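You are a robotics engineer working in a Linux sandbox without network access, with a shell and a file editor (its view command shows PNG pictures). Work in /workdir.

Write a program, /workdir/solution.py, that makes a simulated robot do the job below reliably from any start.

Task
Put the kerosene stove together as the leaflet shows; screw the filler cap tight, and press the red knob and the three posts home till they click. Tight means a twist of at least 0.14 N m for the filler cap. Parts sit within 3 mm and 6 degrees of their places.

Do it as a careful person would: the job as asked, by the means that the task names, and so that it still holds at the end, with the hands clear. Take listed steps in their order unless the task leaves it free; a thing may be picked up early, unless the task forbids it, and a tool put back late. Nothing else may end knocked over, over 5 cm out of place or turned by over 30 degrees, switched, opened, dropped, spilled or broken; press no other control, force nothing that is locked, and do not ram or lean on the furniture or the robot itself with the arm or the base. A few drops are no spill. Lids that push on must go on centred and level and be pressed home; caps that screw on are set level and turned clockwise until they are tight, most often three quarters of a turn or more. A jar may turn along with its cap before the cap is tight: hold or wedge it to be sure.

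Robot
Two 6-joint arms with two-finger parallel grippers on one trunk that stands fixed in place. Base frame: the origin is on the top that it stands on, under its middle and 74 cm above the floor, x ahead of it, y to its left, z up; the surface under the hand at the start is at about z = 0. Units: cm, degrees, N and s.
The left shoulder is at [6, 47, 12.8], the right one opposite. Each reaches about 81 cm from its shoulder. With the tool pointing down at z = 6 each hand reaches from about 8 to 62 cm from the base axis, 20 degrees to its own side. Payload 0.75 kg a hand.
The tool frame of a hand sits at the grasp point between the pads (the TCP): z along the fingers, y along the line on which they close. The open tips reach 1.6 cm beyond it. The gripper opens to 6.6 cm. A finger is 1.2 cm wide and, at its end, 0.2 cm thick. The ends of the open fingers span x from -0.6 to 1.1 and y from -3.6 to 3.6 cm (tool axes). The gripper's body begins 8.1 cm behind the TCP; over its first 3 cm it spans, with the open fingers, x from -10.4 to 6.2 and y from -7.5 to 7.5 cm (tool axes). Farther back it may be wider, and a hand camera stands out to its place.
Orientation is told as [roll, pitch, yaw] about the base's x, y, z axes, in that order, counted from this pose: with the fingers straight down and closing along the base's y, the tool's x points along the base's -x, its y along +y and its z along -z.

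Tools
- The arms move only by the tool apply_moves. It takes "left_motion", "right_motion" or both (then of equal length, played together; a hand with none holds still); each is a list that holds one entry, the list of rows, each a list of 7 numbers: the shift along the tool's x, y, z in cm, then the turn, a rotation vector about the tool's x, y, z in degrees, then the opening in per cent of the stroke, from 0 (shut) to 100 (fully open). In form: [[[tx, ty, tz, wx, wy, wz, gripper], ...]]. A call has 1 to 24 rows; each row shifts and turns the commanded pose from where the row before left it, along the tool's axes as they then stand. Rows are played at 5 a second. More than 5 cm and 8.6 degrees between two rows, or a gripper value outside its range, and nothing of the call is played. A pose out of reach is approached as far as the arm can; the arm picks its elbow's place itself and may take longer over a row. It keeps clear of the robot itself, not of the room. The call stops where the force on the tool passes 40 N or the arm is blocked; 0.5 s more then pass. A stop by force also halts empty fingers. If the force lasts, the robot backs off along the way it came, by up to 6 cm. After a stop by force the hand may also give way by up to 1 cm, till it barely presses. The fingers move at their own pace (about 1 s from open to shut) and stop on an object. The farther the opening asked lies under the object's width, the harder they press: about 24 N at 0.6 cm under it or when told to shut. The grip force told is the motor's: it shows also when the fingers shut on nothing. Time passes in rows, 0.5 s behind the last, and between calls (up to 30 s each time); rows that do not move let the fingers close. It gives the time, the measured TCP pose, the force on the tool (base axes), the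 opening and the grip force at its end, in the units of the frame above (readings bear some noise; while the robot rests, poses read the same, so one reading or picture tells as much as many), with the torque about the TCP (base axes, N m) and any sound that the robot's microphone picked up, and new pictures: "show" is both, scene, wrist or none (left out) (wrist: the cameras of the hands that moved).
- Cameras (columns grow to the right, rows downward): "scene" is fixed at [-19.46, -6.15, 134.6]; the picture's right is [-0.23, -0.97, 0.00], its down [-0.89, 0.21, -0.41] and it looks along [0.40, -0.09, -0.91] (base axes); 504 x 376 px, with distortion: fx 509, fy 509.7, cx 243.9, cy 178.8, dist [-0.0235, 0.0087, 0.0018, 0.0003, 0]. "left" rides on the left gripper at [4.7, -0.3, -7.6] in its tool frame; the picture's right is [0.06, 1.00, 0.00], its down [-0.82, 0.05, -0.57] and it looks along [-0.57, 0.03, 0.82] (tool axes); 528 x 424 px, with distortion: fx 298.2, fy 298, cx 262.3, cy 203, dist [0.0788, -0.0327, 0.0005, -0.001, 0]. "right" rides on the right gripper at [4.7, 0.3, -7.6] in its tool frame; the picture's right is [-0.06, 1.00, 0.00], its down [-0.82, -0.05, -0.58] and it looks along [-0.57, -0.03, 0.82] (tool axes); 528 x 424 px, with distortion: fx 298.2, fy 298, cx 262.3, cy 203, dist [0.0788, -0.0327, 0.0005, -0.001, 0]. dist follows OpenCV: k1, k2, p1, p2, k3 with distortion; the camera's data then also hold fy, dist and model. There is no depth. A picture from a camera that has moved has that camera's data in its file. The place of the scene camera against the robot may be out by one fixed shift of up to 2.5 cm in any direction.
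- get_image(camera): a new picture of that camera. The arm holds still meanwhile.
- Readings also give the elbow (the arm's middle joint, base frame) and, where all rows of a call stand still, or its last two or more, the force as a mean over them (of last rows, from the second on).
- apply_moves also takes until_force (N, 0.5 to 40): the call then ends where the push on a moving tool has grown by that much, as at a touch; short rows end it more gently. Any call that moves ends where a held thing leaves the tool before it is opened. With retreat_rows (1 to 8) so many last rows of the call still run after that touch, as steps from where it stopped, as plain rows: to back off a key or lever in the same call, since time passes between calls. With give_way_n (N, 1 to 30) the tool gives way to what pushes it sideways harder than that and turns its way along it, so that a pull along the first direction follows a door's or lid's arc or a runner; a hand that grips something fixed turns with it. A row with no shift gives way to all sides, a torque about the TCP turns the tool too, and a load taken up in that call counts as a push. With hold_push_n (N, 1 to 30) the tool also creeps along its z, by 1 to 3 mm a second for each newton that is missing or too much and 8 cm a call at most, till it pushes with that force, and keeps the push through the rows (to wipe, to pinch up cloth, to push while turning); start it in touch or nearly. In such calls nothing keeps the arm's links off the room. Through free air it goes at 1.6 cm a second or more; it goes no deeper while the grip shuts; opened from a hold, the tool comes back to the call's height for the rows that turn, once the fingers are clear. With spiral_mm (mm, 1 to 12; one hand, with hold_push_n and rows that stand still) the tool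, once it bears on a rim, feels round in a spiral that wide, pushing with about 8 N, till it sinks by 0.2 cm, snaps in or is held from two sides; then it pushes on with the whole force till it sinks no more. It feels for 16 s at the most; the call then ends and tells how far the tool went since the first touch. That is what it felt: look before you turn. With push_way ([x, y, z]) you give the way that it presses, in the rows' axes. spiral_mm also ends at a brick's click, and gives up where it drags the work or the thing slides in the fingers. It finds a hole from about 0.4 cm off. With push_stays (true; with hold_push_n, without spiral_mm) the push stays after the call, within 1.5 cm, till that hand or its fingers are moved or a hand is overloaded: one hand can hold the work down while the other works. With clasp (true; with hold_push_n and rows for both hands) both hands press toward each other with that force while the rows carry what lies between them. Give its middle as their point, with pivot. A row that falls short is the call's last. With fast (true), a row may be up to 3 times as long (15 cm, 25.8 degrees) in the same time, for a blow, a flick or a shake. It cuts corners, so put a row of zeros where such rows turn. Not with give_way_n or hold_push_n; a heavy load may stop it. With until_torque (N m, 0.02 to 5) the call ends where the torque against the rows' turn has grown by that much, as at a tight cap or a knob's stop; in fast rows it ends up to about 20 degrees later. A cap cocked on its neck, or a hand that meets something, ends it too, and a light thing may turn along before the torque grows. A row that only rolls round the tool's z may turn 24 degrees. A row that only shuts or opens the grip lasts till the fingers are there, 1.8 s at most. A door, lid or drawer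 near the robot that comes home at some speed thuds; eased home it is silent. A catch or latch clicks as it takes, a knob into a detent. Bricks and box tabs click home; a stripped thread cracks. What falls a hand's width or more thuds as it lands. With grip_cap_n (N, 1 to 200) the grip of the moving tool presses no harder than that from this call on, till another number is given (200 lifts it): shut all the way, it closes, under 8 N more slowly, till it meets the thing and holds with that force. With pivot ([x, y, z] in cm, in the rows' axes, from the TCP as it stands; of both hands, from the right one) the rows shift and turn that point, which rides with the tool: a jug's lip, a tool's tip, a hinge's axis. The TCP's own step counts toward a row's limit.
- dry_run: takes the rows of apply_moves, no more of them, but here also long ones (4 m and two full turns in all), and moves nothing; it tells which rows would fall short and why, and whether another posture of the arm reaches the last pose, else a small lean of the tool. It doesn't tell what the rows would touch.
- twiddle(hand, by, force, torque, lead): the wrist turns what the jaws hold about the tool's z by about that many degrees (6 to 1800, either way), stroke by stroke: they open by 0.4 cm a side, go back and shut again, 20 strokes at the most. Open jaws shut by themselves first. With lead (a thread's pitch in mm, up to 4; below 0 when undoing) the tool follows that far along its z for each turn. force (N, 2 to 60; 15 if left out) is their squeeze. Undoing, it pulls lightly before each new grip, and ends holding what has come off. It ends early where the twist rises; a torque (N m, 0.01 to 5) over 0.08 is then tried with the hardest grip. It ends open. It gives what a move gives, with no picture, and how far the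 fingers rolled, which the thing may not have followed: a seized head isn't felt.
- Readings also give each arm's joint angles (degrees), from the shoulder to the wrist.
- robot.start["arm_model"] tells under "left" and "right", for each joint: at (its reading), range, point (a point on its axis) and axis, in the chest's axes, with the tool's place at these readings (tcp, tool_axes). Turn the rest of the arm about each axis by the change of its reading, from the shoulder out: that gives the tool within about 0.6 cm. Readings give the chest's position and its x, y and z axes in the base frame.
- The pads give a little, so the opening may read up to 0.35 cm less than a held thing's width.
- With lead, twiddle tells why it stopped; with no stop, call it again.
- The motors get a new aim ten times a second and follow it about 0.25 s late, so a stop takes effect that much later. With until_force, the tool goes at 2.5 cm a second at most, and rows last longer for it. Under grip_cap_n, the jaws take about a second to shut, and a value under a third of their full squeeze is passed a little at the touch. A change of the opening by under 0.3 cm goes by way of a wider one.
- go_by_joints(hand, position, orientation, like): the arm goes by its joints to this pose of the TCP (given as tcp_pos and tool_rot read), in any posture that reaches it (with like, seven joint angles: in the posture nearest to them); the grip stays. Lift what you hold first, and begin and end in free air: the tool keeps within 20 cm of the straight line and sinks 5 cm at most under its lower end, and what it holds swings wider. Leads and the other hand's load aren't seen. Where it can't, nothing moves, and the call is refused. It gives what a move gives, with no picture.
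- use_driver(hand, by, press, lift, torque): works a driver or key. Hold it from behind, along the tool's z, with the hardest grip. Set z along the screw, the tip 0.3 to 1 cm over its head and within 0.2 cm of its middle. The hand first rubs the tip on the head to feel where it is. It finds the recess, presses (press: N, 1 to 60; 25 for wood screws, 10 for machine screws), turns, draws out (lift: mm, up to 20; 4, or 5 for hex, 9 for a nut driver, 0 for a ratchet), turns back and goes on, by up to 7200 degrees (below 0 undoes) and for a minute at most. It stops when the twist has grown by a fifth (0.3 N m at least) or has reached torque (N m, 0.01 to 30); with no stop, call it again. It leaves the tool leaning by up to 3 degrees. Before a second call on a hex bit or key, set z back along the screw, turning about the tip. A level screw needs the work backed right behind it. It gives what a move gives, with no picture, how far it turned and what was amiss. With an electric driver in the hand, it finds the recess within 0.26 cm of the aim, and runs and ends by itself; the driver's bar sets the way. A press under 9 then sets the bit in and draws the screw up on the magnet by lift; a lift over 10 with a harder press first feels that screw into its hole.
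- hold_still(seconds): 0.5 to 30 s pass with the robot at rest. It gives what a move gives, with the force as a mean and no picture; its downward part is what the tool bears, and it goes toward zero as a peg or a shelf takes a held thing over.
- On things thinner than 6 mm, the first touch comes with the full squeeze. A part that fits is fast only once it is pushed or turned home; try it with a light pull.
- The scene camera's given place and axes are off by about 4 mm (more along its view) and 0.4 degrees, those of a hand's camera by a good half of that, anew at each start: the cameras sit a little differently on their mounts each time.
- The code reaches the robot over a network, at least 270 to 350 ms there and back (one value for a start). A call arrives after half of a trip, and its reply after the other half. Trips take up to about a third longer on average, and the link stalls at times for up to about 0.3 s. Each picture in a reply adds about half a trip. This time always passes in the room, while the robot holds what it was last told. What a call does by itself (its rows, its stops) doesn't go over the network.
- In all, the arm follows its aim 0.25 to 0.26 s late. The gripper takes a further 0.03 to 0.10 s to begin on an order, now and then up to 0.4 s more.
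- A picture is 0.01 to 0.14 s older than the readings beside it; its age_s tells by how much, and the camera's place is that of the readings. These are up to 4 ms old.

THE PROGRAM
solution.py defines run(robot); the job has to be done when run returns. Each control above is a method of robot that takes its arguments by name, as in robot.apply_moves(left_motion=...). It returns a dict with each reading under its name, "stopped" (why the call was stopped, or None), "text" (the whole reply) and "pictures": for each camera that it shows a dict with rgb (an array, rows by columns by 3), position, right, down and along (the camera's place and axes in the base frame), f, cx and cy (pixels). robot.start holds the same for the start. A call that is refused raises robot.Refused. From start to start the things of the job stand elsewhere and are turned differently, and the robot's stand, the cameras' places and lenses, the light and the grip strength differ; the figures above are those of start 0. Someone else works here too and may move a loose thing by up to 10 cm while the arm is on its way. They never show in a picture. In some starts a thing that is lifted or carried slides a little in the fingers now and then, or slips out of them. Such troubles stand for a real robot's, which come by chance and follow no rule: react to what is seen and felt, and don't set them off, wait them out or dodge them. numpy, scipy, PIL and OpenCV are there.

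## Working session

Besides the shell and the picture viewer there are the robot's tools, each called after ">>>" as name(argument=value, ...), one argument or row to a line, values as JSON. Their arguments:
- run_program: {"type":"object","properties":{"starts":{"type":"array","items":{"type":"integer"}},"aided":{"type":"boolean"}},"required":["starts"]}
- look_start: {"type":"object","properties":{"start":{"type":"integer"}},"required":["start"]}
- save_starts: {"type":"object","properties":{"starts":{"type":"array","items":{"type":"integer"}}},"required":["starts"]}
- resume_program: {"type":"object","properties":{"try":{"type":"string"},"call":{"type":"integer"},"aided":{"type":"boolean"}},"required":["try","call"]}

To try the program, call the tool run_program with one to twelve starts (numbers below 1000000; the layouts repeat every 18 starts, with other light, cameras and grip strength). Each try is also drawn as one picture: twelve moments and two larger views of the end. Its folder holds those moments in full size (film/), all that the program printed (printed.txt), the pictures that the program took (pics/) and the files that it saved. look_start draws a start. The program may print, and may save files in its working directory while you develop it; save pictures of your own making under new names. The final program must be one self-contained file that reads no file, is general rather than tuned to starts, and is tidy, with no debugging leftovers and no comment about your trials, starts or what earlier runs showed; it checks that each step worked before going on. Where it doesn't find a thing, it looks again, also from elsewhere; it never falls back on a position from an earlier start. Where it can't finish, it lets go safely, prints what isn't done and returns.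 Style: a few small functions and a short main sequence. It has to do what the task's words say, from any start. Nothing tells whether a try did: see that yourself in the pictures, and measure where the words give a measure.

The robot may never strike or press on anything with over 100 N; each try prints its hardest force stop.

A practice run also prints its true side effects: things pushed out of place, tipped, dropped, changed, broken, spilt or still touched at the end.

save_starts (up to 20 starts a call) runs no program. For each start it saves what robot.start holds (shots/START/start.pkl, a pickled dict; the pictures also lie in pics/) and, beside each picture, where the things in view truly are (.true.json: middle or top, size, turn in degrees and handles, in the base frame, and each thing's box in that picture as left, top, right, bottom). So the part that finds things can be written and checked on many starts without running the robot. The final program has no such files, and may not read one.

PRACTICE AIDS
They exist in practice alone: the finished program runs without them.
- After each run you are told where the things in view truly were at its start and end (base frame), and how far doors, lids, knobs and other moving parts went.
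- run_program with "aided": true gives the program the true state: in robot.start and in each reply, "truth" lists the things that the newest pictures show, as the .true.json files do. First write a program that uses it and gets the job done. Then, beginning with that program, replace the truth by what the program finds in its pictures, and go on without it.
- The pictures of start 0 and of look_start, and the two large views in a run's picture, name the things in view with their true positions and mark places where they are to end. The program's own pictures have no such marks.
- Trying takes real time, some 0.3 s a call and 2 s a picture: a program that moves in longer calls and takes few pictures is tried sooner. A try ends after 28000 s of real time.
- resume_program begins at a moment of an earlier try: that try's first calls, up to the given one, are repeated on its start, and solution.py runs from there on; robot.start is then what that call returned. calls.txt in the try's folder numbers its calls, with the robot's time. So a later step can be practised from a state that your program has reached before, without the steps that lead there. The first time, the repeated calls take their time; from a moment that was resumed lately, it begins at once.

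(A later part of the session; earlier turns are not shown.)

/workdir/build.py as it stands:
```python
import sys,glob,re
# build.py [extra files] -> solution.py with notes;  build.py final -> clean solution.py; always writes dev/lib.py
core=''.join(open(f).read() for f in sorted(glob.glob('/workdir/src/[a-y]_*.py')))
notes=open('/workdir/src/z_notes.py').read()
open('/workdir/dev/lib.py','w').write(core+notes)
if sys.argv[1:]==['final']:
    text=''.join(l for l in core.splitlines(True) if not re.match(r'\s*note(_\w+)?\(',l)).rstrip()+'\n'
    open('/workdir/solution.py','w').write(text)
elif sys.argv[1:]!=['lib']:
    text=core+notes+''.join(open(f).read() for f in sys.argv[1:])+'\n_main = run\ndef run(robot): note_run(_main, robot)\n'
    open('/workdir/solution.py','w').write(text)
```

```bash
cd /workdir && python3 build.py final && md5sum solution.py final_045.py && sed -n 1,400p solution.py
```

```text
2a6846663c821d1060e7e598a1e5bd0b  solution.py
2a6846663c821d1060e7e598a1e5bd0b  final_045.py
"""Puts the kerosene stove together as its leaflet shows.

Parts are found and measured by fitting their edges in the pictures. The arm first calibrates itself on the tank.
Lengths are in cm and angles in degrees; a pose is a 4 x 4 matrix in the base frame.
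"""
from contextlib import suppress
from copy import copy
from dataclasses import dataclass, field
from functools import cached_property, reduce
from itertools import accumulate, product

import cv2
import numpy as np
from numpy.linalg import inv, norm
from scipy.optimize import least_squares
from scipy.spatial.transform import Rotation


class Trouble(Exception):
    """A step did not work."""


class OutOfReach(Trouble):
    """The arm cannot take a pose."""


# ---------------------------------------------------------------- poses

DOWN = np.diag([-1.0, 1.0, -1.0, 1.0])


def pose(x=0.0, y=0.0, z=0.0, rx=0.0, ry=0.0, rz=0.0):
    """A shift and a rotation vector as a matrix."""
    T = np.eye(4)
    T[:3, :3], T[:3, 3] = cv2.Rodrigues(np.radians([rx, ry, rz], dtype=float))[0], (x, y, z)
    return T


def between(A, B):
    """The shift and the rotation vector that lead from A to B, in A's axes."""
    D = inv(A) @ B
    return np.r_[D[:3, 3], Rotation.from_matrix(D[:3, :3]).as_rotvec(degrees=True)]


def apply(T, points):
    return np.asarray(points) @ T[:3, :3].T + T[:3, 3]


def raised(T, height):
    return pose(z=height) @ T


def heading(T):
    return np.degrees(np.arctan2(T[1, 0], T[0, 0]))


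def tilt(T):
    return np.degrees(np.arccos(np.clip(T[2, 2], -1, 1)))


def stands(T):
    return tilt(T) < 45


def lies(T):
    return 45 <= tilt(T) < 135


def upright(T, z=None):
    return pose(T[0, 3], T[1, 3], T[2, 3] if z is None else z, rz=heading(T))


def polar(radius, angle):
    return radius * np.cos(np.radians(angle)), radius * np.sin(np.radians(angle))


def within(points, low, high):
    return ((points > low) & (points < high))[..., :2].all(-1)


def grid(radius, pitch):
    line = np.arange(-round(radius / pitch), round(radius / pitch) + 1) * pitch
    return np.array([(x, y, 0) for x in line for y in line])


# ---------------------------------------------------------------- shapes

@dataclass
class Shape:
    """The edges of a thing, and the surfaces that can hide them, in its own upright frame."""
    rings: list = field(default_factory=list)   # x, y, z, radius
    walls: list = field(default_factory=list)   # x, y, bottom, radius, height
    discs: list = field(default_factory=list)   # x, y, z, inner radius, outer radius
    lines: list = field(default_factory=list)   # two end points

    def __add__(self, other):
        return Shape(*(a + b for a, b in zip(vars(self).values(), vars(other).values())))

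    def at(self, T):
        def moved(items):
            return [(*apply(T, item[:3]), *item[3:]) for item in items]
        return Shape(moved(self.rings), moved(self.walls), moved(self.discs), [apply(T, ends) for ends in self.lines])

    def edges(self, eye, pitch):
        """Points on the edges and outlines, with the direction of each."""
        points, ways, lines = [], [], list(self.lines)
        for x, y, z, r in self.rings:
            a = np.linspace(0, 2 * np.pi, int(np.clip(2 * np.pi * r / pitch, 14, 110)), endpoint=False)
            points.append(np.c_[x + r * np.cos(a), y + r * np.sin(a), z + 0 * a])
            ways.append(np.c_[-np.sin(a), np.cos(a), 0 * a])
        for x, y, z, r, height in self.walls:
            toward = np.arctan2(eye[1] - y, eye[0] - x)
            aside = np.arccos(r / max(np.hypot(eye[0] - x, eye[1] - y), r))
            for a in (toward - aside, toward + aside):
                lines.append([(x + r * np.cos(a), y + r * np.sin(a), top) for top in (z, z + height)])
        for a, b in np.array(lines, float):
            n = int(np.clip(norm(b - a) / pitch, 2, 40))
            points.append(a + np.outer((np.arange(n) + 0.5) / n, b - a))
            ways.append(np.tile((b - a) / norm(b - a), (n, 1)))
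        return np.vstack(points), np.vstack(ways)

    def hides(self, points, eye):
        ray = eye - points
        length, flat = norm(ray, axis=1), (ray[:, :2] ** 2).sum(1) + 1e-9
        hidden = np.zeros(len(points), bool)
        for x, y, z, r, height in self.walls:
            offset = points[:, :2] - (x, y)
            along = (offset * ray[:, :2]).sum(1)
            square = along ** 2 - flat * ((offset ** 2).sum(1) - (r - 0.02) ** 2)
            for side in (-1, 1):
                t = (side * np.sqrt(np.maximum(square, 0)) - along) / flat
                level = points[:, 2] + t * ray[:, 2] - z
                hidden |= (square > 0) & (t * length > 0.08) & (t < 1) & (level > -0.01) & (level < height)
        for x, y, z, inner, outer in self.discs:
            t = (z - points[:, 2]) / (ray[:, 2] + 1e-9)
            r = norm(points[:, :2] + t[:, None] * ray[:, :2] - (x, y), axis=1)
            hidden |= (t * length > 0.05) & (t < 1) & (r > inner) & (r < outer)
        return hidden

    def size(self):
        """The radius and the height of an upright cylinder round it."""
        return max(np.hypot(x, y) + r for x, y, _, r in self.rings), max(ring[2] for ring in self.rings)

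    def end_for_end(self):
        return pose(z=self.size()[1], rx=180)

    def on_side(self, angle):
        radius, top = self.size()
        return pose(z=radius, rz=angle) @ pose(x=-top / 2, ry=90)

    def footing(self, T):
        """The frame on the ground under the shape, in the shape's frame, where it stands, lies or is upside down."""
        return inv(self.on_side(0)) if lies(T) else np.eye(4) if stands(T) else self.end_for_end()

    def surface(self):
        """Points over the outside, to keep clear of."""
        points = [np.linspace(a, b, 8) for a, b in self.lines]
        for x, y, z, r, height in self.walls:
            angles = np.linspace(0, 360, int(4 + 4 * r), endpoint=False)
            for level in np.arange(z + height, z - 0.01, -2.0):
                points.append(np.c_[np.transpose(polar(r, angles)) + (x, y), level + 0 * angles])
        return np.vstack(points)

    def cloud(self):
        """Points close together over the edges and the level faces."""
        faces = [(x, y, z, r) for x, y, z, inner, outer in self.discs for r in np.arange(inner, outer, 0.4)]
        return Shape(self.rings + faces, lines=self.lines).edges(None, 0.4)[0]


def rod(r, bottom, top):
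    return Shape([(0, 0, bottom, r), (0, 0, top, r)], [(0, 0, bottom, r, top - bottom)],
                 [(0, 0, z, 0, r - 0.03) for z in (bottom, top)])


def pipe(r, bore, bottom, top):
    return Shape([(0, 0, bottom, r), (0, 0, top, r), (0, 0, top, bore)], [(0, 0, bottom, r, top - bottom)],
                 [(0, 0, top, bore + 0.03, r - 0.03)])


def sleeve(r, bore, top):
    return pipe(r, bore, 0, top) + Shape([(0, 0, 0, bore)], [(0, 0, 0, bore, top)])


def socket(r, top):
    return pipe(r, 0.63, 5, top - 0.01) + Shape(discs=[(0, 0, top - 0.2, 0, r)])


def copies(shape, places):
    return sum((shape.at(place) for place in places), Shape())


def around(radius, angles, z=0.0):
    return [pose(*polar(radius, angle), z, rz=angle) for angle in angles]


WICK_ANGLES, POST_ANGLES, NECK_ANGLE, SPINDLE_ANGLE = range(30, 360, 60), (60, 180, 300), 120, 240
TANK = (Shape([(0, 0, 4.95, 9.62), (0, 0, 0.5, 9.85)], [(0, 0, 0, 9.62, 4.95)], [(0, 0, 4.9, 0, 9.6)])
        + rod(1.41, 5, 8.53)
        + copies(socket(0.95, 6.8), around(3.4, WICK_ANGLES))
        + copies(socket(0.98, 6.2), around(8.1, POST_ANGLES))
        + copies(rod(1.24, 5, 5.15) + rod(0.99, 5.15, 6.25), around(7.9, [NECK_ANGLE]))
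        + copies(rod(0.8, 5, 5.38) + rod(0.28, 5.38, 6.36), around(7.9, [SPINDLE_ANGLE])))
KNOB = rod(1.29, 0.03, 1.97) + Shape([(0, 0, 0.03, 0.35)])
CAP = rod(1.385, 0.05, 1.8) + Shape([(0, 0, 0.05, 0.98)])
TUBE = rod(0.59, 0, 4.3) + rod(0.5, 4.3, 4.87) + Shape([(0, 0, 5.08, 0.3)])
POST = rod(0.6, 0.1, 12.2) + rod(0.375, 12.2, 13.15) + Shape([(0, 0, 13.35, 0.17)])
HELD_POST = POST + Shape(5 * POST.rings[:1])    # the foot counts for more: nothing else shows how the post has swung
PLATE = (pipe(6.45, 6.15, 0, 0.7) + rod(1.89, 0.25, 2.0)
         + Shape([(0, 0, 0.6, 4.7), (0, 0, 0.6, 5.0)], discs=[(0, 0, 0.25, 0, 6.45)])
         + copies(Shape([(0, 0, 0.25, 0.73)]), around(3.4, WICK_ANGLES)))
SPREADER = Shape([(0, 0, 0.88, 2.8), (0, 0, 1.0, 2.68), (0, 0, 1.0, 0.79), (0, 0, 2.4, 0.66)],
                 [(0, 0, 1.0, 0.79, 1.2), (0, 0, 0.6, 2.78, 0.25)], [(0, 0, 1.0, 0, 2.65), (0, 0, 2.4, 0, 0.63)])
FIN = Shape(lines=[[(4.2, y, 2.35), (9.3, y, 2.35)] for y in (-0.19, 0.19)])
RING = (sleeve(9.5, 6.52, 0.3) + copies(FIN, around(0, (0, 120, 240)))
        + copies(Shape([(0, 0, 0.3, 0.46)]), around(8.1, POST_ANGLES)))
TUBE_HOLES = [pose(x, y, 0.5) for x, y in ((-4.5, -7.5), (-4.5, -2.5), (0, -2.5), (-4.5, 2.5), (0, 2.5), (-4.5, 7.5))]
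POST_HOLES = [pose(5, y, 0.5) for y in (-6, 0, 6)]
CORNERS = [(-6.5, -9.5, 2.15), (7, -9.5, 2.15), (7, 9.5, 2.15), (-6.5, 9.5, 2.15)]
RACK = (Shape(lines=[[CORNERS[i - 1], CORNERS[i]] for i in range(4)])
        + copies(Shape([(0, 0, 1.65, 0.71)], discs=[(0, 0, 1.64, 0, 3)]), TUBE_HOLES + POST_HOLES))
ARM_BASE = rod(10.3, 0, 0.8) + rod(7, 0, 8) + rod(5.5, 8, 16)


def finger_edges(width):
    corners = [(1.4, 2.61, -2.25), (0.89, 0, 1.58), (-0.16, 0, 1.58), (-1.95, 0.5, -3.25)]
    return Shape(lines=[[(x, side * (y + width / 2), z) for x, y, z in corners[i:i + 2]]
                        for side in (-1, 1) for i in range(3)])


def finger_gap(points, width):
    """About how far points in the tool frame are from the fingers."""
    x, y, back = points[..., 0], abs(points[..., 1]) - width / 2, 1.58 - points[..., 2]
    near = np.interp(back, (0, 3.8, 5.6, 6.5), (0.9, 1.4, 2.2, 2.95))
    return np.max([-back, back - 10, x - near, np.maximum(-0.16 - 0.37 * back, -3) - x,
                   0.1 * back - y, 0.83 * (y - np.minimum(0.1 + 0.68 * back, 4.2))], axis=0)


def body_gap(points, width):
    """About how far points in the tool frame are from the gripper's body and camera."""
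    boxes = (((1.35, 0, -12), (4.85, max(5.5, 4.2 + width / 2), 3.9)), ((-7, 0, -11), (3.4, 3.5, 2.9)),
             ((4.7, 0, -9), (1.7, 2.2, 1.8)))
    return np.min([(abs(points - middle) - half).max(-1) for middle, half in boxes], axis=0)


# ---------------------------------------------------------------- pictures

AT_REST = (0.5, 0.5, 0.06, 0.15, 0.15, 3.0)     # how far the pose of a thing on the table may differ from a guess


class View:
    """A picture, with the camera's pose and with the pixels that the fingers leave free."""

    def __init__(self, picture):
        self.rgb = picture["rgb"]
        self.focal, self.centre = np.array([picture["f"], picture["fy"]]), np.array([picture["cx"], picture["cy"]])
        self.distortion = np.array(picture["dist"], float)
        self.pose = pose(*picture["position"])
        axes = np.transpose([picture[k] for k in ("right", "down", "along")])
        self.pose[:3, :3] = Rotation.from_matrix(axes).as_matrix()
        soft = cv2.GaussianBlur(np.log(self.rgb.astype(np.float32) + 25), (0, 0), 0.9)
        self.slopes = [cv2.Sobel(soft, -1, dx, 1 - dx, scale=1 / 8) for dx in (1, 0)]
        self.free = np.ones(self.rgb.shape[:2], bool)

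    def rays(self, pixels):
        lens = np.array([[self.focal[0], 0, self.centre[0]], [0, self.focal[1], self.centre[1]], [0, 0, 1]])
        flat = cv2.undistortPoints(np.reshape(pixels, (-1, 1, 2)).astype(float), lens, self.distortion)[:, 0]
        return np.c_[flat, np.ones(len(flat))] @ self.pose[:3, :3].T

    def mask(self, hides):
        """Leaves out the pixels whose rays, from the camera on, a function calls hidden."""
        height, breadth = self.free.shape
        hidden = hides(self.pose[:3, 3], self.rays(np.mgrid[1.5:breadth:4, 1.5:height:4].T))
        hidden = cv2.dilate(hidden.reshape(height // 4, -1).astype(np.uint8), np.ones((3, 3), np.uint8))
        self.free &= cv2.resize(hidden, (breadth, height), interpolation=cv2.INTER_NEAREST) == 0

    def mask_fingers(self, tool, width):
        def hides(eye, rays):
            eye, rays = apply(inv(tool), eye), rays @ tool[:3, :3]
            return np.any([finger_gap(eye + rays * (z - eye[2]) / rays[:, 2:], width) < 0.05
                           for z in np.arange(1.57, -6.8, -0.3)], 0)
        self.mask(hides)

    def mask_shape(self, shape, T):
        self.mask(lambda eye, rays: shape.hides(apply(inv(T), eye + 40 * rays), apply(inv(T), eye)))

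    def unmasked(self):
        view = copy(self)
        view.free = np.ones_like(self.free)
        return view

    def pixels(self, points):
        local = apply(inv(self.pose), points)
        x, y = (np.clip(local[..., i] / np.maximum(local[..., 2], 0.5), -1.3, 1.3) for i in (0, 1))
        k1, k2, p1, p2, k3 = self.distortion
        r2 = x * x + y * y
        k = 1 + r2 * (k1 + r2 * (k2 + r2 * k3))
        bent = [x * k + 2 * p1 * x * y + p2 * (r2 + 2 * x * x), y * k + p1 * (r2 + 2 * y * y) + 2 * p2 * x * y]
        return np.stack(bent, -1) * self.focal + self.centre

    def lookup(self, pixels):
        """Row and column of each pixel, and whether the picture shows it."""
        height, breadth = self.free.shape
        u, v = (np.clip(np.rint(pixels[..., i]).astype(int), 2, n - 3) for i, n in enumerate((breadth, height)))
        return v, u, (u > 2) & (v > 2) & (u < breadth - 3) & (v < height - 3) & self.free[v, u]

    def outline(self, shape, T, others=(), pitch=0.25):
        """The edge points of a shape that nothing hides, and the normal of each in the picture."""
        points, ways = shape.edges(apply(inv(T), self.pose[:3, 3]), pitch)
        points, ways = apply(T, points), ways @ T[:3, :3].T
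        for cover, place in ((shape, T), *others):
            shown = ~cover.hides(apply(inv(place), points), apply(inv(place), self.pose[:3, 3]))
            points, ways = points[shown], ways[shown]
        along = self.pixels(points + 0.01 * ways) - self.pixels(points)
        return points, along[:, ::-1] * (1, -1) / (norm(along, axis=1, keepdims=True) + 1e-9)

    def nearest_edges(self, pixels, normals, reach):
        """How far along each normal the nearest clear edge lies, and how clear it is."""
        steps = np.arange(-np.ceil(2.5 * reach) - 1, np.ceil(2.5 * reach) + 1.1, 0.5)
        spots = (pixels[:, None] + steps[:, None] * normals[:, None]).astype(np.float32)
        slopes = [cv2.remap(slope, spots, None, cv2.INTER_LINEAR) for slope in self.slopes]
        strength = edge_strength(*slopes, normals[:, :1, None], normals[:, 1:, None])
        before, here, after = strength[:, :-2], strength[:, 1:-1], strength[:, 2:]
        clear = (here > before) * (here >= after) * here / (here + 0.04)
        best = np.arange(len(pixels)), np.argmax(clear * np.exp(-0.5 * (steps[1:-1] / reach) ** 2), axis=1)
        fine = 0.25 * (before - after)[best] / np.minimum((before - 2 * here + after)[best], -1e-9)
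        return steps[best[1] + 1] + np.clip(fine, -0.25, 0.25), clear[best]

    @cached_property
    def edge_maps(self):
        """For twelve directions: how much stronger the edges near each pixel are along it than across it."""
        maps = [edge_strength(*self.slopes, *np.float32(polar(1, a))) for a in range(0, 180, 15)]
        wide = np.array([cv2.GaussianBlur(cv2.dilate(m / (m + 0.04), np.ones((5, 5))), (0, 0), 1.2) for m in maps])
        return wide - np.roll(wide, 6, axis=0)

    @cached_property
    def tints(self):
        """How far the hue of each pixel stands out from its surroundings, from 0 to 1."""
        ratio = cv2.GaussianBlur(np.log(self.rgb + 10.0), (0, 0), 1) - np.log(cv2.medianBlur(self.rgb, 31) + 10.0)
        return ratio.var(-1) / (ratio.var(-1) + 0.002)

    def votes(self, shape, T, shifts, others=(), pitch=0.5):
        """For each shift of a shape: the edge strength under its outline, and the share of it that is in sight."""
        points, normals = self.outline(shape, T, others, pitch)
        direction = np.rint(np.arctan2(normals[:, 1], normals[:, 0]) * 12 / np.pi).astype(int) % 12
        v, u, shown = self.lookup(self.pixels(points + shifts[:, None]))
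        return np.array([(self.edge_maps[direction, v, u] * shown).sum(1), shown.sum(1)]) / (len(points) + 1)

    def share(self, points):
        return self.lookup(self.pixels(points))[2].mean()


def edge_strength(dx, dy, nx, ny):
    return np.sqrt(np.maximum(((dx * nx + dy * ny) ** 2 - 2 * (dx * ny - dy * nx) ** 2).sum(-1), 0))


@dataclass
class Fit:
    pose: np.ndarray
    score: float            # the share of the visible outline that lies on clear edges
    points: int
    weight: np.ndarray      # the inverse covariance of the pose


def score_of(found):
    return found.score


def evidence(found):
    """How many more points lie on edges than would by chance. A fit gains nothing by sliding out of sight."""
    return (found.score - 0.15) * found.points


def firm_evidence(found):
    """The same for poses that look nearly alike: an edge that only one of them has must be clear to count for it."""
    return (found.score - 0.32) * found.points


def fit(views, shape, guess, spread, others=(), start=None, pivot=np.eye(4), reaches=(4, 3, 2, 1.5, 1, 1)):
    """Slides a shape onto the edges in the views. Spread says how far it may shift and turn in the pivot's frame."""
    T, prior = guess if start is None else start, np.diag(1 / np.square(spread))
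    for reach in reaches:
        slopes, offsets, clear = np.zeros((0, 6)), np.zeros(0), np.zeros(0)
        frame = T @ pivot
        for view in views:
            points, normals = view.outline(shape, T, others)
            shown = view.lookup(view.pixels(points))[2]
            if shown.any():
                points, normals, pixels = points[shown], normals[shown], view.pixels(points[shown])
                nudged = [view.pixels(apply(frame @ pose(*e) @ inv(frame), points)) for e in 0.01 * np.eye(6)]
                slopes = np.r_[slopes, 100 * ((nudged - pixels) * normals).sum(-1).T]
                offsets, clear = np.c_[np.array([offsets, clear]), view.nearest_edges(pixels, normals, reach)]
        step = np.zeros(6)
        for _ in range(3):
            trust = clear / (1 + ((offsets - slopes @ step) / (0.6 * reach)) ** 2) ** 2 / 4
            weight = slopes.T @ (slopes * trust[:, None])
            step = np.linalg.solve(weight + prior, slopes.T @ (trust * offsets) - prior @ between(guess @ pivot, frame))
        T = frame @ pose(*step) @ inv(pivot)
    return Fit(T, (clear * np.exp(-0.5 * offsets ** 2)).sum() / (len(clear) + 3), len(clear), weight)
```

```bash
cd /workdir && awk '/^\[(61[0-9]|6[2-9][0-9]|7[0-9][0-9]) /' runs/046_start162/log.txt | cut -c1-220 | head -150
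```

```text
[610 1247]    play 4 miss [ 0.05  0.01 -0.29  0.02 -0.04 -0.24] cm [-0.01  0.14  0.17] w 3.01 F [0.0, 1.5, 1.5]
[610 1247] at grip [-0.17  0.05 -0.12 -0.02 -0.31 -0.28]
[611 1249] closed 1.08 30.5 off [-0.03  0.08  0.04 -0.11  0.19 -0.31]
[612 1251]    play 5 miss [-0.02  0.85 -0.64 -0.02  0.5  -0.08] cm [ 0.05  0.04 -0.51] w 1.08 F [0.4, -1.8, -2.9]
[616 1264]    play 49 miss [ 0.25 -0.06  0.41 -0.13 -0.1   0.13] cm [-0.14  0.06 -0.18] w 1.08 F [4.3, 2.8, 2.1]
[617 1265] load 0.61 183 [-0.03  0.01 -0.07  0.03  0.07  0.01] kept 0.61 slid 0.62
[617 1265] stove 0.54 827 [-0.08  0.06  0.01 -0.02 -0.    0.11]
[617 1265] view 121 post 0.54 827
[618 1269]    play 6 miss [ 0.08 -0.33  0.15 -0.14 -0.31 -0.03] cm [0.   0.01 0.13] w 1.08 F [0.1, 0.5, 1.8]
[619 1270] load 0.61 183 [-0.   -0.    0.   -0.16  0.01 -0.  ] kept 0.61 slid 0.61
[619 1270] stove 0.52 391 [-0.03  0.07  0.01 -0.02 -0.01  0.14]
[619 1270] view 122 post 0.52 391
[620 1272]    play 1 miss [-0.09  0.05 -0.24 -0.13  0.23  0.16] cm [ 0.08 -0.07  0.08] w 1.08 F [0.8, 0.6, 0.9]
[621 1273] load 0.67 183 [ 0.   -0.    0.    0.02 -0.01  0.  ] kept 0.67 slid 0.67
[621 1273] stove 0.48 384 [ 0.02 -0.01 -0.04 -0.01 -0.    0.04]
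[621 1273] view 123 post 0.48 384
[621 1273] trim [-0.03  0.05  0.01] tilt [0.06 0.13] z 1.75
[622 1275]    play 1 miss [-0.03  0.01  0.29  0.09 -0.12 -0.25] cm [-0.08 -0.04 -0.15] w 1.08 F [-0.6, 0.0, -1.4]
[622 1275] trim [ 0.1   0.04 -0.01] tilt [ 0.15 -0.06] z 1.62
[623 1277]    play 1 miss [ 0.03  0.02 -0.08 -0.01 -0.46 -0.09] cm [0.17 0.1  0.02] w 1.08 F [0.9, 0.6, -0.8]
[623 1277] trim [-0.23 -0.13 -0.  ] tilt [-0.53  0.02] z 1.64
[624 1278]    play 1 miss [ 0.01 -0.04  0.07 -0.03  0.06 -0.12] cm [-0.05 -0.03 -0.01] w 1.08 F [-1.1, -0.8, -0.7]
[624 1278] trim [ 0.01  0.01 -0.01] tilt [-0.05  0.03] z 1.62
[625 1280]    play 3 miss [-0.02 -0.31 -0.2   0.22 -0.   -0.25] cm [0.05 0.1  0.32] w 1.08 F [0.1, -1.3, 7.7]
[625 1280] lower 0.65 0.0 rel [ 0.08 -0.19  0.98 -0.65 -0.15  0.33] F [0.1, -1.3, 7.7] w 1.08
[625 1280] TROUBLE the post has caught on a rim
[626 1282]    play 5 miss [-0.01  0.17  0.02 -0.14  0.2  -0.47] cm [-0.03 -0.07 -0.13] w 1.08 F [-0.1, -1.0, -3.0]
[628 1285]    play 10 miss [-0.01 -0.21  0.32 -0.06  0.03 -0.16] cm [-0.11 -0.09 -0.02] w 1.08 F [-3.5, -2.4, -3.4]
[629 1286] load 0.63 183 [-0.02  0.01 -0.01 -0.41 -0.11  0.  ] kept 0.63 slid 0.64
[629 1286] stove 0.54 836 [ 0.01 -0.01 -0.    0.02  0.02  0.04]
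[629 1286] view 124 post 0.54 836
[630 1290]    play 6 miss [ 0.06 -0.05 -0.11 -0.17 -0.13  0.22] cm [0.08 0.02 0.07] w 1.08 F [0.8, 1.3, 0.8]
[631 1291] load 0.67 183 [ 0.02 -0.01  0.01 -0.    0.13  0.  ] kept 0.67 slid 0.67
[631 1291] stove 0.54 386 [-0.01  0.02 -0.   -0.01 -0.01  0.02]
[631 1291] view 125 post 0.54 386
[632 1293]    play 1 miss [-0.04  0.16 -0.13  0.2  -0.05  0.1 ] cm [ 0.06  0.08 -0.02] w 1.08 F [0.5, 0.5, 0.7]
[633 1294] load 0.66 183 [ 0.01 -0.    0.    0.02  0.02 -0.  ] kept 0.66 slid 0.66
[633 1294] stove 0.49 383 [-0.01 -0.   -0.04 -0.01  0.01  0.05]
[633 1294] view 126 post 0.49 383
[633 1294] trim [ 0.05 -0.14  0.01] tilt [-0.03 -0.21] z 1.65
[634 1297]    play 1 miss [ 0.04  0.03  0.08 -0.05 -0.21 -0.17] cm [ 0.03  0.02 -0.06] w 1.08 F [0.5, -0.3, -0.1]
[634 1297] trim [-0.04 -0.05 -0.01] tilt [-0.15  0.1 ] z 1.56
[635 1298]    play 1 miss [-0.04  0.05 -0.07  0.12  0.09 -0.37] cm [0.   0.02 0.01] w 1.08 F [-0.7, -0.1, -0.7]
[635 1298] trim [-0.01 -0.05 -0.02] tilt [-0.07  0.  ] z 1.57
[636 1300]    play 3 miss [ 0.07  0.17 -0.27  0.03  0.35 -0.21] cm [-0.02  0.06  0.03] w 1.08 F [-0.5, 1.0, 0.9]
[636 1300] lower 0.65 0.0 rel [ 0.07  0.02  0.68  0.11 -0.06  0.69] F [-0.5, 1.0, 0.9] w 1.08
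[637 1301]   >> apply_moves heard: snap
[637 1301]    play 2 miss [-0.08 -0.    0.1   0.07 -0.04 -0.24] cm [-0.01 -0.04 -0.04] w 1.08 F [1.2, -0.8, 8.2]
[637 1301] lower 0 4 rel [-0.02  0.03 -0.04  0.1  -0.13  0.81] F [1.2, -0.8, 8.2] w 1.08
[638 1303]    play 1 miss [ 0.02  0.13 -0.01 -0.01  0.   -0.1 ] cm [-0.    0.01 -0.08] w 1.86 F [-0.7, -0.3, -1.0]
[639 1304]    play 2 miss [ 0.05  0.13  0.01 -0.13  0.07 -0.59] cm [-0.02 -0.02 -0.1 ] w 1.86 F [-1.2, -0.3, -1.9]
[640 1306]    play 3 miss [ 0.13  0.11 -0.03 -0.09  0.18 -0.27] cm [-0.07  0.03 -0.06] w 6.6 F [-0.1, -0.4, -2.7]
[641 1307] stove 0.5 1094 [ 0.02 -0.01 -0.    0.05  0.02 -0.09]
[641 1307] view 127 post 0.50 1094
[641 1307] check 0.72 129 [-0.03  0.02  0.05 -0.01 -0.32 -0.  ]
[641 1307] view 128 check 0.72
[641 1307] CHECKPOINT 641 post
[641 1307] grasp post cost 2.63 lean 24.0 heading 71.99 [29.41 13.03  0.5 ]
[643 1316]    play 22 miss [ 0.08 -0.28  0.37 -0.36 -0.07  0.06] cm [-0.   -0.09  0.08] w 6.6 F [-2.7, -7.9, -2.2]
[644 1318] rack 0.54 206 [ 0.02  0.04  0.01  0.01  0.   -0.04] far 0.54
[644 1318] found 0.46 125 [ 0.03 -0.03  0.   -0.01 -0.49 -0.  ]
[644 1318] view 129 pre post 0.46
[645 1321]    play 2 miss [ 0.09  0.46 -0.75  0.09  0.51 -0.37] cm [-0.09  0.11 -0.08] w 2.98 F [-0.7, -0.4, 0.8]
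[646 1323]    play 3 miss [ 0.02  0.53 -1.01  0.12  0.8  -0.29] cm [-0.03  0.08 -0.04] w 2.98 F [-0.6, 0.1, 1.9]
[646 1323] at grip [-0.05  0.06  0.06 -0.15  0.31 -0.27]
[647 1325] closed 1.08 30.6 off [ 0.13  0.03  0.39 -0.13  0.31 -0.23]
[648 1327]    play 4 miss [-0.03  0.66 -0.25 -0.07  0.09 -0.15] cm [ 0.06 -0.   -0.58] w 1.08 F [-2.4, -5.1, -1.8]
[651 1339]    play 45 miss [-0.18  0.03  0.37  0.43 -0.03  0.35] cm [-0.07 -0.1  -0.29] w 1.08 F [0.7, -2.7, -2.9]
[652 1340] load 0.68 122 [-0.03  0.01 -0.01 -0.03 -1.17  0.01] kept 0.68 slid 0.71
[652 1340] stove 0.51 707 [ 0.02 -0.12  0.02 -0.01  0.01 -0.16]
[652 1340] view 130 post 0.51 707
[653 1343]    play 6 miss [-0.42 -0.12 -0.23  0.32 -0.35 -0.35] cm [0.17 0.1  0.16] w 1.08 F [0.2, 0.1, 0.4]
[654 1344] load 0.72 122 [ 0.   -0.   -0.01  0.06  0.06 -0.  ] kept 0.72 slid 0.73
[654 1344] stove 0.47 448 [ 0.02  0.06 -0.02 -0.03  0.01 -0.08]
[654 1344] view 131 post 0.47 448
[655 1346]    play 1 miss [-0.14 -0.05 -0.24 -0.11 -0.15  0.1 ] cm [0.14 0.12 0.18] w 1.08 F [0.9, 0.6, 0.5]
[656 1348] load 0.68 122 [ 0.02 -0.   -0.02  0.02  0.35 -0.  ] kept 0.68 slid 0.67
[656 1348] stove 0.45 423 [ 0.02  0.   -0.02 -0.02  0.01 -0.08]
[656 1348] view 132 post 0.45 423
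[656 1348] trim [-0.19 -0.14 -0.  ] tilt [ 0.31 -0.57] z 1.78
[657 1350]    play 1 miss [ 0.07  0.01  0.07 -0.1  -0.03  0.32] cm [-0.02 -0.   -0.03] w 1.08 F [0.1, 0.5, -0.8]
[657 1350] trim [-0.02 -0.03  0.01] tilt [ 0.11 -0.27] z 1.69
[658 1352]    play 3 miss [ 0.05 -0.14 -0.42 -0.22  0.52  0.21] cm [0.09 0.05 0.33] w 1.08 F [-1.4, -1.0, 7.6]
[658 1352] lower 0.65 0.0 rel [ 0.13  0.05  0.97  0.18 -0.59 -0.42] F [-1.4, -1.0, 7.6] w 1.08
[658 1352] TROUBLE the post has caught on a rim
[659 1353]    play 4 miss [-0.   -0.16  0.15  0.14  0.06 -0.09] cm [-0.06 -0.09 -0.01] w 1.08 F [-0.4, -1.3, -2.7]
[661 1357]    play 9 miss [ 0.1  -0.14  0.62  0.12 -0.17  0.56] cm [-0.14 -0.1  -0.28] w 1.08 F [-0.2, -0.7, -3.1]
[662 1358] load 0.74 122 [-0.06  0.    0.01  0.15 -1.03  0.01] kept 0.74 slid 0.75
[662 1358] stove 0.52 699 [-0.07 -0.04  0.01 -0.01 -0.01  0.05]
[662 1358] view 133 post 0.52 699
[663 1361]    play 6 miss [-0.14 -0.07 -0.17  0.05 -0.17 -0.11] cm [0.09 0.09 0.13] w 1.08 F [0.2, -0.5, 1.9]
[664 1362] load 0.71 122 [ 0.    0.    0.02  0.   -0.03 -0.  ] kept 0.71 slid 0.72
[664 1362] stove 0.47 454 [ 0.06  0.05 -0.03 -0.02  0.01  0.  ]
[664 1362] view 134 post 0.47 454
[665 1365]    play 1 miss [-0.01 -0.05 -0.08 -0.04 -0.2   0.07] cm [0.04 0.1  0.08] w 1.08 F [1.0, -0.3, 0.8]
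[666 1366] load 0.73 122 [ 0.02  0.   -0.01  0.01  0.24 -0.  ] kept 0.73 slid 0.73
[666 1366] stove 0.46 407 [-0.01 -0.03 -0.   -0.01 -0.   -0.1 ]
[666 1366] view 135 post 0.46 407
[666 1366] trim [-0.13 -0.18 -0.01] tilt [ 0.32 -0.35] z 1.69
[667 1368]    play 1 miss [-0.02  0.04  0.06 -0.26  0.12  0.11] cm [ 0.06 -0.08 -0.02] w 1.08 F [0.2, -1.8, -1.7]
[667 1368] trim [-0.11  0.08  0.  ] tilt [-0.22 -0.26] z 1.62
[668 1369]    play 1 miss [ 0.02  0.04 -0.08  0.04 -0.17  0.03] cm [-0.    0.11  0.02] w 1.08 F [-0.3, 0.2, -1.2]
[668 1369] trim [-0.02 -0.11 -0.  ] tilt [ 0.13 -0.05] z 1.61
[669 1371]    play 1 miss [-0.04 -0.04  0.    0.01  0.42 -0.01] cm [ 0.01 -0.16  0.01] w 1.08 F [-0.5, -3.0, -1.0]
[669 1371] trim [-0.    0.17  0.01] tilt [-0.42  0.04] z 1.61
[670 1372]    play 1 miss [-0.02  0.02 -0.02 -0.11 -0.06 -0.01] cm [0.05 0.02 0.01] w 1.08 F [-0.1, -0.9, -1.1]
[670 1372] trim [-0.06  0.01 -0.  ] tilt [-0.14 -0.06] z 1.63
[671 1373]    play 1 miss [ 0.06  0.    0.01 -0.25  0.01  0.16] cm [0.03 0.   0.03] w 1.08 F [0.8, -0.6, -0.8]
[671 1373] trim [-0.07  0.   -0.  ] tilt [-0.14 -0.16] z 1.64
[672 1374]    play 1 miss [ 0.02 -0.01  0.01 -0.15  0.    0.08] cm [ 0.03 -0.    0.02] w 1.08 F [0.8, 0.0, -0.7]
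[673 1376]    play 3 miss [ 0.11 -0.05 -0.5  -0.24  0.56 -0.28] cm [0.08 0.09 0.32] w 1.08 F [-1.6, -1.5, 7.9]
[673 1376] lower 0.65 0.0 rel [ 0.12  0.07  0.96 -0.31 -0.49  0.24] F [-1.6, -1.5, 7.9] w 1.08
[673 1376] TROUBLE the post has caught on a rim
[674 1378]    play 4 miss [ 0.01 -0.14  0.35 -0.03 -0.09  0.01] cm [-0.04 -0.13 -0.1 ] w 1.08 F [-0.2, 0.7, -3.4]
[676 1381]    play 9 miss [-0.02 -0.17  0.2   0.03  0.3   0.01] cm [-0.06 -0.2  -0.04] w 1.08 F [0.0, 0.3, -3.1]
[677 1382] load 0.71 122 [-0.03 -0.   -0.02 -0.31 -0.31 -0.  ] kept 0.71 slid 0.73
[677 1382] stove 0.51 710 [-0.02 -0.03  0.02 -0.02 -0.    0.05]
[677 1382] view 136 post 0.51 710
[678 1386]    play 6 miss [ 0.11  0.2  -0.38  0.07  0.12  0.03] cm [-0.02  0.18  0.08] w 1.08 F [0.8, 0.6, 2.1]
[679 1387] load 0.71 123 [ 0.    0.   -0.02  0.02 -0.4  -0.  ] kept 0.71 slid 0.73
[679 1387] stove 0.46 454 [ 0.03  0.02 -0.02 -0.02  0.02 -0.05]
[679 1387] view 137 post 0.46 454
[680 1389]    play 1 miss [ 0.08  0.16 -0.2  -0.03 -0.01 -0.12] cm [-0.    0.13  0.02] w 1.08 F [-0.8, 1.1, 1.3]
[681 1390] load 0.74 123 [ 0.03 -0.   -0.03  0.06  0.36  0.  ] kept 0.74 slid 0.74
[681 1390] stove 0.46 408 [-0.04  0.01  0.   -0.01 -0.    0.04]
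[681 1390] view 138 post 0.46 408
[681 1390] trim [-0.1  -0.07 -0.01] tilt [-0.07 -0.41] z 1.59
[682 1392]    play 1 miss [-0.09  0.03  0.01  0.23 -0.03 -0.19] cm [-0.02 -0.02 -0.06] w 1.08 F [0.0, -0.9, -1.6]
[682 1392] trim [ 0.02  0.01 -0.  ] tilt [-0.17 -0.01] z 1.51
[683 1394]    play 3 miss [ 0.1  -0.25 -0.4  -0.63  0.42  0.31] cm [0.17 0.08 0.44] w 1.08 F [-2.1, -1.4, 10.0]
[683 1394] lower 0.65 0.0 rel [ 0.25  0.09  1.08  0.01 -0.72 -0.06] F [-2.1, -1.4, 10.0] w 1.08
[683 1394] TROUBLE the post has caught on a rim
[684 1396]    play 4 miss [-0.05 -0.02  0.26  0.05 -0.03 -0.06] cm [-0.02 -0.12 -0.14] w 1.08 F [0.1, 0.4, -2.7]
[686 1400]    play 9 miss [-0.12 -0.24  0.49 -0.01  0.01 -0.1 ] cm [ 0.   -0.23 -0.14] w 1.08 F [0.3, 0.4, -2.2]
[687 1401] load 0.73 124 [-0.03 -0.   -0.04  0.33 -1.76  0.  ] kept 0.73 slid 0.73
[687 1401] stove 0.53 698 [-0.01 -0.05  0.02 -0.02  0.    0.01]
[687 1401] view 139 post 0.53 698
[688 1404]    play 6 miss [ 0.05  0.02 -0.12 -0.02  0.02 -0.07] cm [-0.01  0.07  0.06] w 1.08 F [0.6, 0.3, 0.7]
[689 1405] load 0.73 124 [ 0.01 -0.   -0.    0.03  0.32  0.  ] kept 0.73 slid 0.73
[689 1405] stove 0.47 449 [ 0.06  0.03 -0.02 -0.04  0.01 -0.04]
[689 1405] view 140 post 0.47 449
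[690 1407]    play 1 miss [ 0.22 -0.   -0.09  0.01  0.   -0.02] cm [-0.1   0.12  0.05] w 1.08 F [0.5, 0.7, 1.4]
[691 1408] load 0.75 124 [ 0.03 -0.   -0.02 -0.01  0.29 -0.  ] kept 0.75 slid 0.75
[691 1408] stove 0.45 415 [-0.04  0.03 -0.01 -0.01 -0.01  0.04]
[691 1408] view 141 post 0.45 415
[691 1408] trim [ 0.09 -0.13 -0.01] tilt [ 0.09 -0.32] z 1.63
[692 1411]    play 1 miss [-0.04  0.09  0.    0.23  0.29 -0.15] cm [-0.04 -0.11 -0.09] w 1.08 F [0.0, -0.4, -0.8]
[692 1411] trim [0.09 0.12 0.  ] tilt [-0.45 -0.23] z 1.57
[693 1412]    play 1 miss [ 0.02 -0.03  0.04  0.09  0.01 -0.05] cm [-0.04 -0.01 -0.02] w 1.08 F [-1.5, -2.0, -1.9]
[693 1412] trim [ 0.07  0.04 -0.  ] tilt [-0.27 -0.33] z 1.58
```

```bash
cd /workdir && awk '/^\[(69[3-9]|7[0-9][0-9]) /' runs/046_start162/log.txt | cut -c1-200 | grep -E "lower|TROUBLE|snap|load|check|CHECK" | head -60; grep -n "^def \|^class \|    def " solution.py | sed -n 60,220p
```

```text
[696 1416] lower 0.65 0.0 rel [ 0.13  0.11  1.02  0.26 -0.83 -0.  ] F [-3.1, -3.7, 8.8] w 1.08
[696 1416] TROUBLE the post has caught on a rim
[700 1422] load 0.72 124 [-0.03 -0.   -0.03 -0.01 -0.98  0.  ] kept 0.72 slid 0.73
[702 1427] load 0.73 124 [ 0.01  0.    0.01  0.02  0.15 -0.  ] kept 0.73 slid 0.75
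[704 1430] load 0.75 124 [ 0.01  0.   -0.02 -0.01  0.15 -0.  ] kept 0.75 slid 0.74
[708 1436] lower 0.65 0.0 rel [ 0.15  0.14  0.95 -0.45 -0.06  0.12] F [-0.3, -1.4, 7.0] w 1.08
[708 1436] TROUBLE the post has caught on a rim
[712 1443] load 0.72 124 [-0.04 -0.   -0.01 -0.23 -0.39 -0.  ] kept 0.72 slid 0.73
[714 1447] load 0.74 124 [-0.    0.   -0.01  0.01  0.14 -0.  ] kept 0.74 slid 0.74
[716 1450] load 0.75 124 [ 0.03  0.   -0.    0.05  0.24 -0.  ] kept 0.75 slid 0.75
[721 1458] lower 0.65 0.0 rel [ 0.05  0.07  1.01 -0.12 -0.43 -0.29] F [-1.7, -2.3, 7.3] w 1.08
[721 1458] TROUBLE the post has caught on a rim
[726 1469] load 0.58 124 [-0.03 -0.01  0.01 -0.2  -0.12 -0.  ] kept 0.58 slid 0.59
[744 1508] load 0.6 183 [-0.06  0.01 -0.12  0.15  0.36  0.02] kept 0.6 slid 0.6
[746 1512] load 0.66 183 [ 0.    0.   -0.    0.03 -0.01  0.  ] kept 0.66 slid 0.66
[748 1516] load 0.65 183 [-0.01 -0.   -0.    0.03 -0.03  0.  ] kept 0.65 slid 0.65
[754 1525] lower 0.65 0.0 rel [ 0.07  0.02  0.66 -0.31 -0.01 -0.37] F [0.6, 0.1, 2.3] w 1.08
[755 1526]   >> apply_moves heard: snap
[755 1526] lower 0 4 rel [ 0.02 -0.06 -0.04 -0.5   0.05 -0.2 ] F [-0.6, 0.1, 8.8] w 1.08
[759 1532] check 0.7 129 [ 0.    0.01  0.02 -0.08 -0.15 -0.  ]
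[759 1532] view 153 check 0.70
[759 1532] CHECKPOINT 759 ring
[770 1561] load 0.61 136 [ 0.   -0.01 -0.05  0.02  0.73  0.14] kept 0.61 slid 0.61
[772 1565] load 0.59 135 [-0.01 -0.   -0.01  0.08  0.06  0.03] kept 0.59 slid 0.6
[774 1568] load 0.59 135 [-0.    0.   -0.    0.04  0.01  0.04] kept 0.59 slid 0.59
[781 1579] lower 0.6 0.0 rel [ 0.08 -0.01  0.43  0.02  0.06 -0.15] F [1.9, 2.3, -2.2] w 5.27
[782 1580] lower 0.3 0.0 rel [ 0.08  0.02  0.18  0.02 -0.04 -0.19] F [2.4, 1.2, -2.7] w 5.27
[784 1582] lower -0.1 1 rel [0.02 0.05 0.07 0.22 0.05 0.1 ] F [2.4, -0.1, 3.1] w 5.27
[788 1588] check 0.63 176 [0.02 0.03 0.09 0.08 0.31 0.29]
[788 1588] view 159 check 0.63
413:def likeliest(views, shape, poses, shifts, others, pitch):
419:def search(views, shape, guess, radius, turns=(0,), others=(), spread=AT_REST):
437:class Arm:
440:    def __init__(self, robot, side):
462:    def links(self, q):
467:    def forward(self, q):
470:    def slopes(self, q):
477:    def inverse(self, T, q):
487:    def hand(self, q, errors=None):
491:    def tool(self, q=None):
494:    def solve(self, tool, near=None):
508:    def outward(self, T):
512:    def read(self, reply):
521:    def find_fingers(self, view):
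527:    def look(self):
534:    def settle(self):
541:    def allows(self, path):
547:    def send(self, rows, **options):
565:    def play(self, path, opening=None, rest=1, push=0.0, **options):
578:    def straight(self, goal, pace=2.0, q=None):
588:    def line(self, goal, pace=2.0, **options):
591:    def press(self, force):
597:    def grip(self, opening):
601:    def holds(self, part):
604:    def load_pose(self):
607:    def learn_sag(self, goal):
614:class Part:
636:    def rest(self):
640:    def fall_from(self, T):
645:    def slim(self):
649:    def may_flip(self):
653:    def toppled(self):
658:def all_parts(tank):
676:class Job:
679:    def __init__(self, robot):
686:    def stove(self, *without):
689:    def stack(self):
693:    def waiting(self, without=None):
698:    def full_rack(self, without=None):
701:    def shapes(self, without=None):
706:    def things(self, without=None):
710:    def obstacles(self, without=None):
716:    def fence_in(self):
731:def clearance(arm, q, width, obstacles):
745:def leeway(arm, q, obstacles):
755:def strain(arm, tool, width, obstacles, headroom=4):
769:def gape(part):
774:def grips(part):
785:def righting_grips(part):
796:def headroom(job, part):
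801:def turns(job, arm, part, place, grip, width):
816:def grip_options(job, arm, part, goal):
829:def in_rows(path, pace=1.0):
836:def high_way(arm, goal, lift):
844:def low_way(arm, goal, obstacles):
846:    def level(q, z):
849:    def least_lift(q):
858:def routes(job, arm, goal):
873:def travel(job, arm, goal, beyond=()):
885:def go(job, arm, goal):
901:def camera_at(arm, target, distance, azimuth, lean, roll=0.0):
908:def go_and_look(job, arm, target, *standpoint):
917:def adjust(arm, thing, sightings):
923:    def place(x):
926:    def misses(y):
936:def calibrate(job, arm, thing):
959:def chart(views, shape, rest=np.eye(4)):
961:    def score(tile):
969:def tint_chart(views, shape, rest, ground):
977:def peaks(scores, count):
985:def best_spot(scores):
989:def best_fit(views, shape, guesses, radius=0.5, turns=(0,), others=(), spread=AT_REST):
1001:def redness(views, points, percentile=50):
1008:def candidates(views, part, things, charts, rests, ground):
1022:def find(job, views, part, shape):
1029:def find_rack(job, views):
1044:def look_round(job, arm, offset):
1055:def calibrate_on_tank(job, arm, views):
1066:def locate_all(job, views):
1078:def survey(job):
1093:def cells(points):
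1099:def relief(job, part):
1106:def leanings(shape, T):
1115:def resting(views, shape, spot, radius, heights):
1130:def askew(views, shape, seat, others):
1136:def buried(shape, T, heights):
1142:def look_about(job, part, target):
1153:def examine(job, part, spot, radius):
1175:def fallen_candidates(job, views, part, near):
1189:def likely_spots(job, part):
1199:def seek(job, part):
1216:def backed_off(tool, distance, frame=np.eye(4)):
1222:def sight_rack(job, view):
1233:def sight_in_rack(job, view, part):
1246:def sight_loose(job, view, part):
1257:def sight(job, arm, part):
1268:def approach(job, arm, part, options):
1281:def grasp(job, arm, part, options):
1304:def measure_load(arm, view, others=()):
1320:def release(arm):
1329:def set_down(job, arm, place):
1345:def free_spots(job, part, arm):
1355:def put_down(job, arm):
1364:def park(job, arm):
1369:def move(job, arm, part, places, limit=np.inf):
1380:def pass_over(job, part):
1391:def stand_up(job, part):
1408:def uncover(job, part):
1416:def fetch(job, part):
1441:def find_stove(job, view, part, at):
1459:def trim(arm, seat):
1461:    def miss(q):
1472:def bring_over(job, arm):
1485:def hover(job, arm):
1503:def lower(arm, seat, height, push=0.0):
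1510:def press_home(arm, seat):
1519:def lay_loosely(arm, aim, axis):
1527:def put_on(job, arm):
1549:def measure_shift(job, view, part, stove):
1559:def is_seated(job, view, part):
1572:def check(job, arm, part):
1586:def cap_grip(arm, cap, wrist, height=0.0):
1593:def sweep(arm, cap, start, end, height=0.0, push=0.0):
1600:def centre_on(arm, cap):
1612:def stroke(arm, cap, friction):
1635:def screw_tight(job, arm, cap):
1649:def draw_back(arm):
1661:def locate(job, part):
1673:def recover(job, part):
1683:def assemble(job, part):
1704:def run(robot):
```

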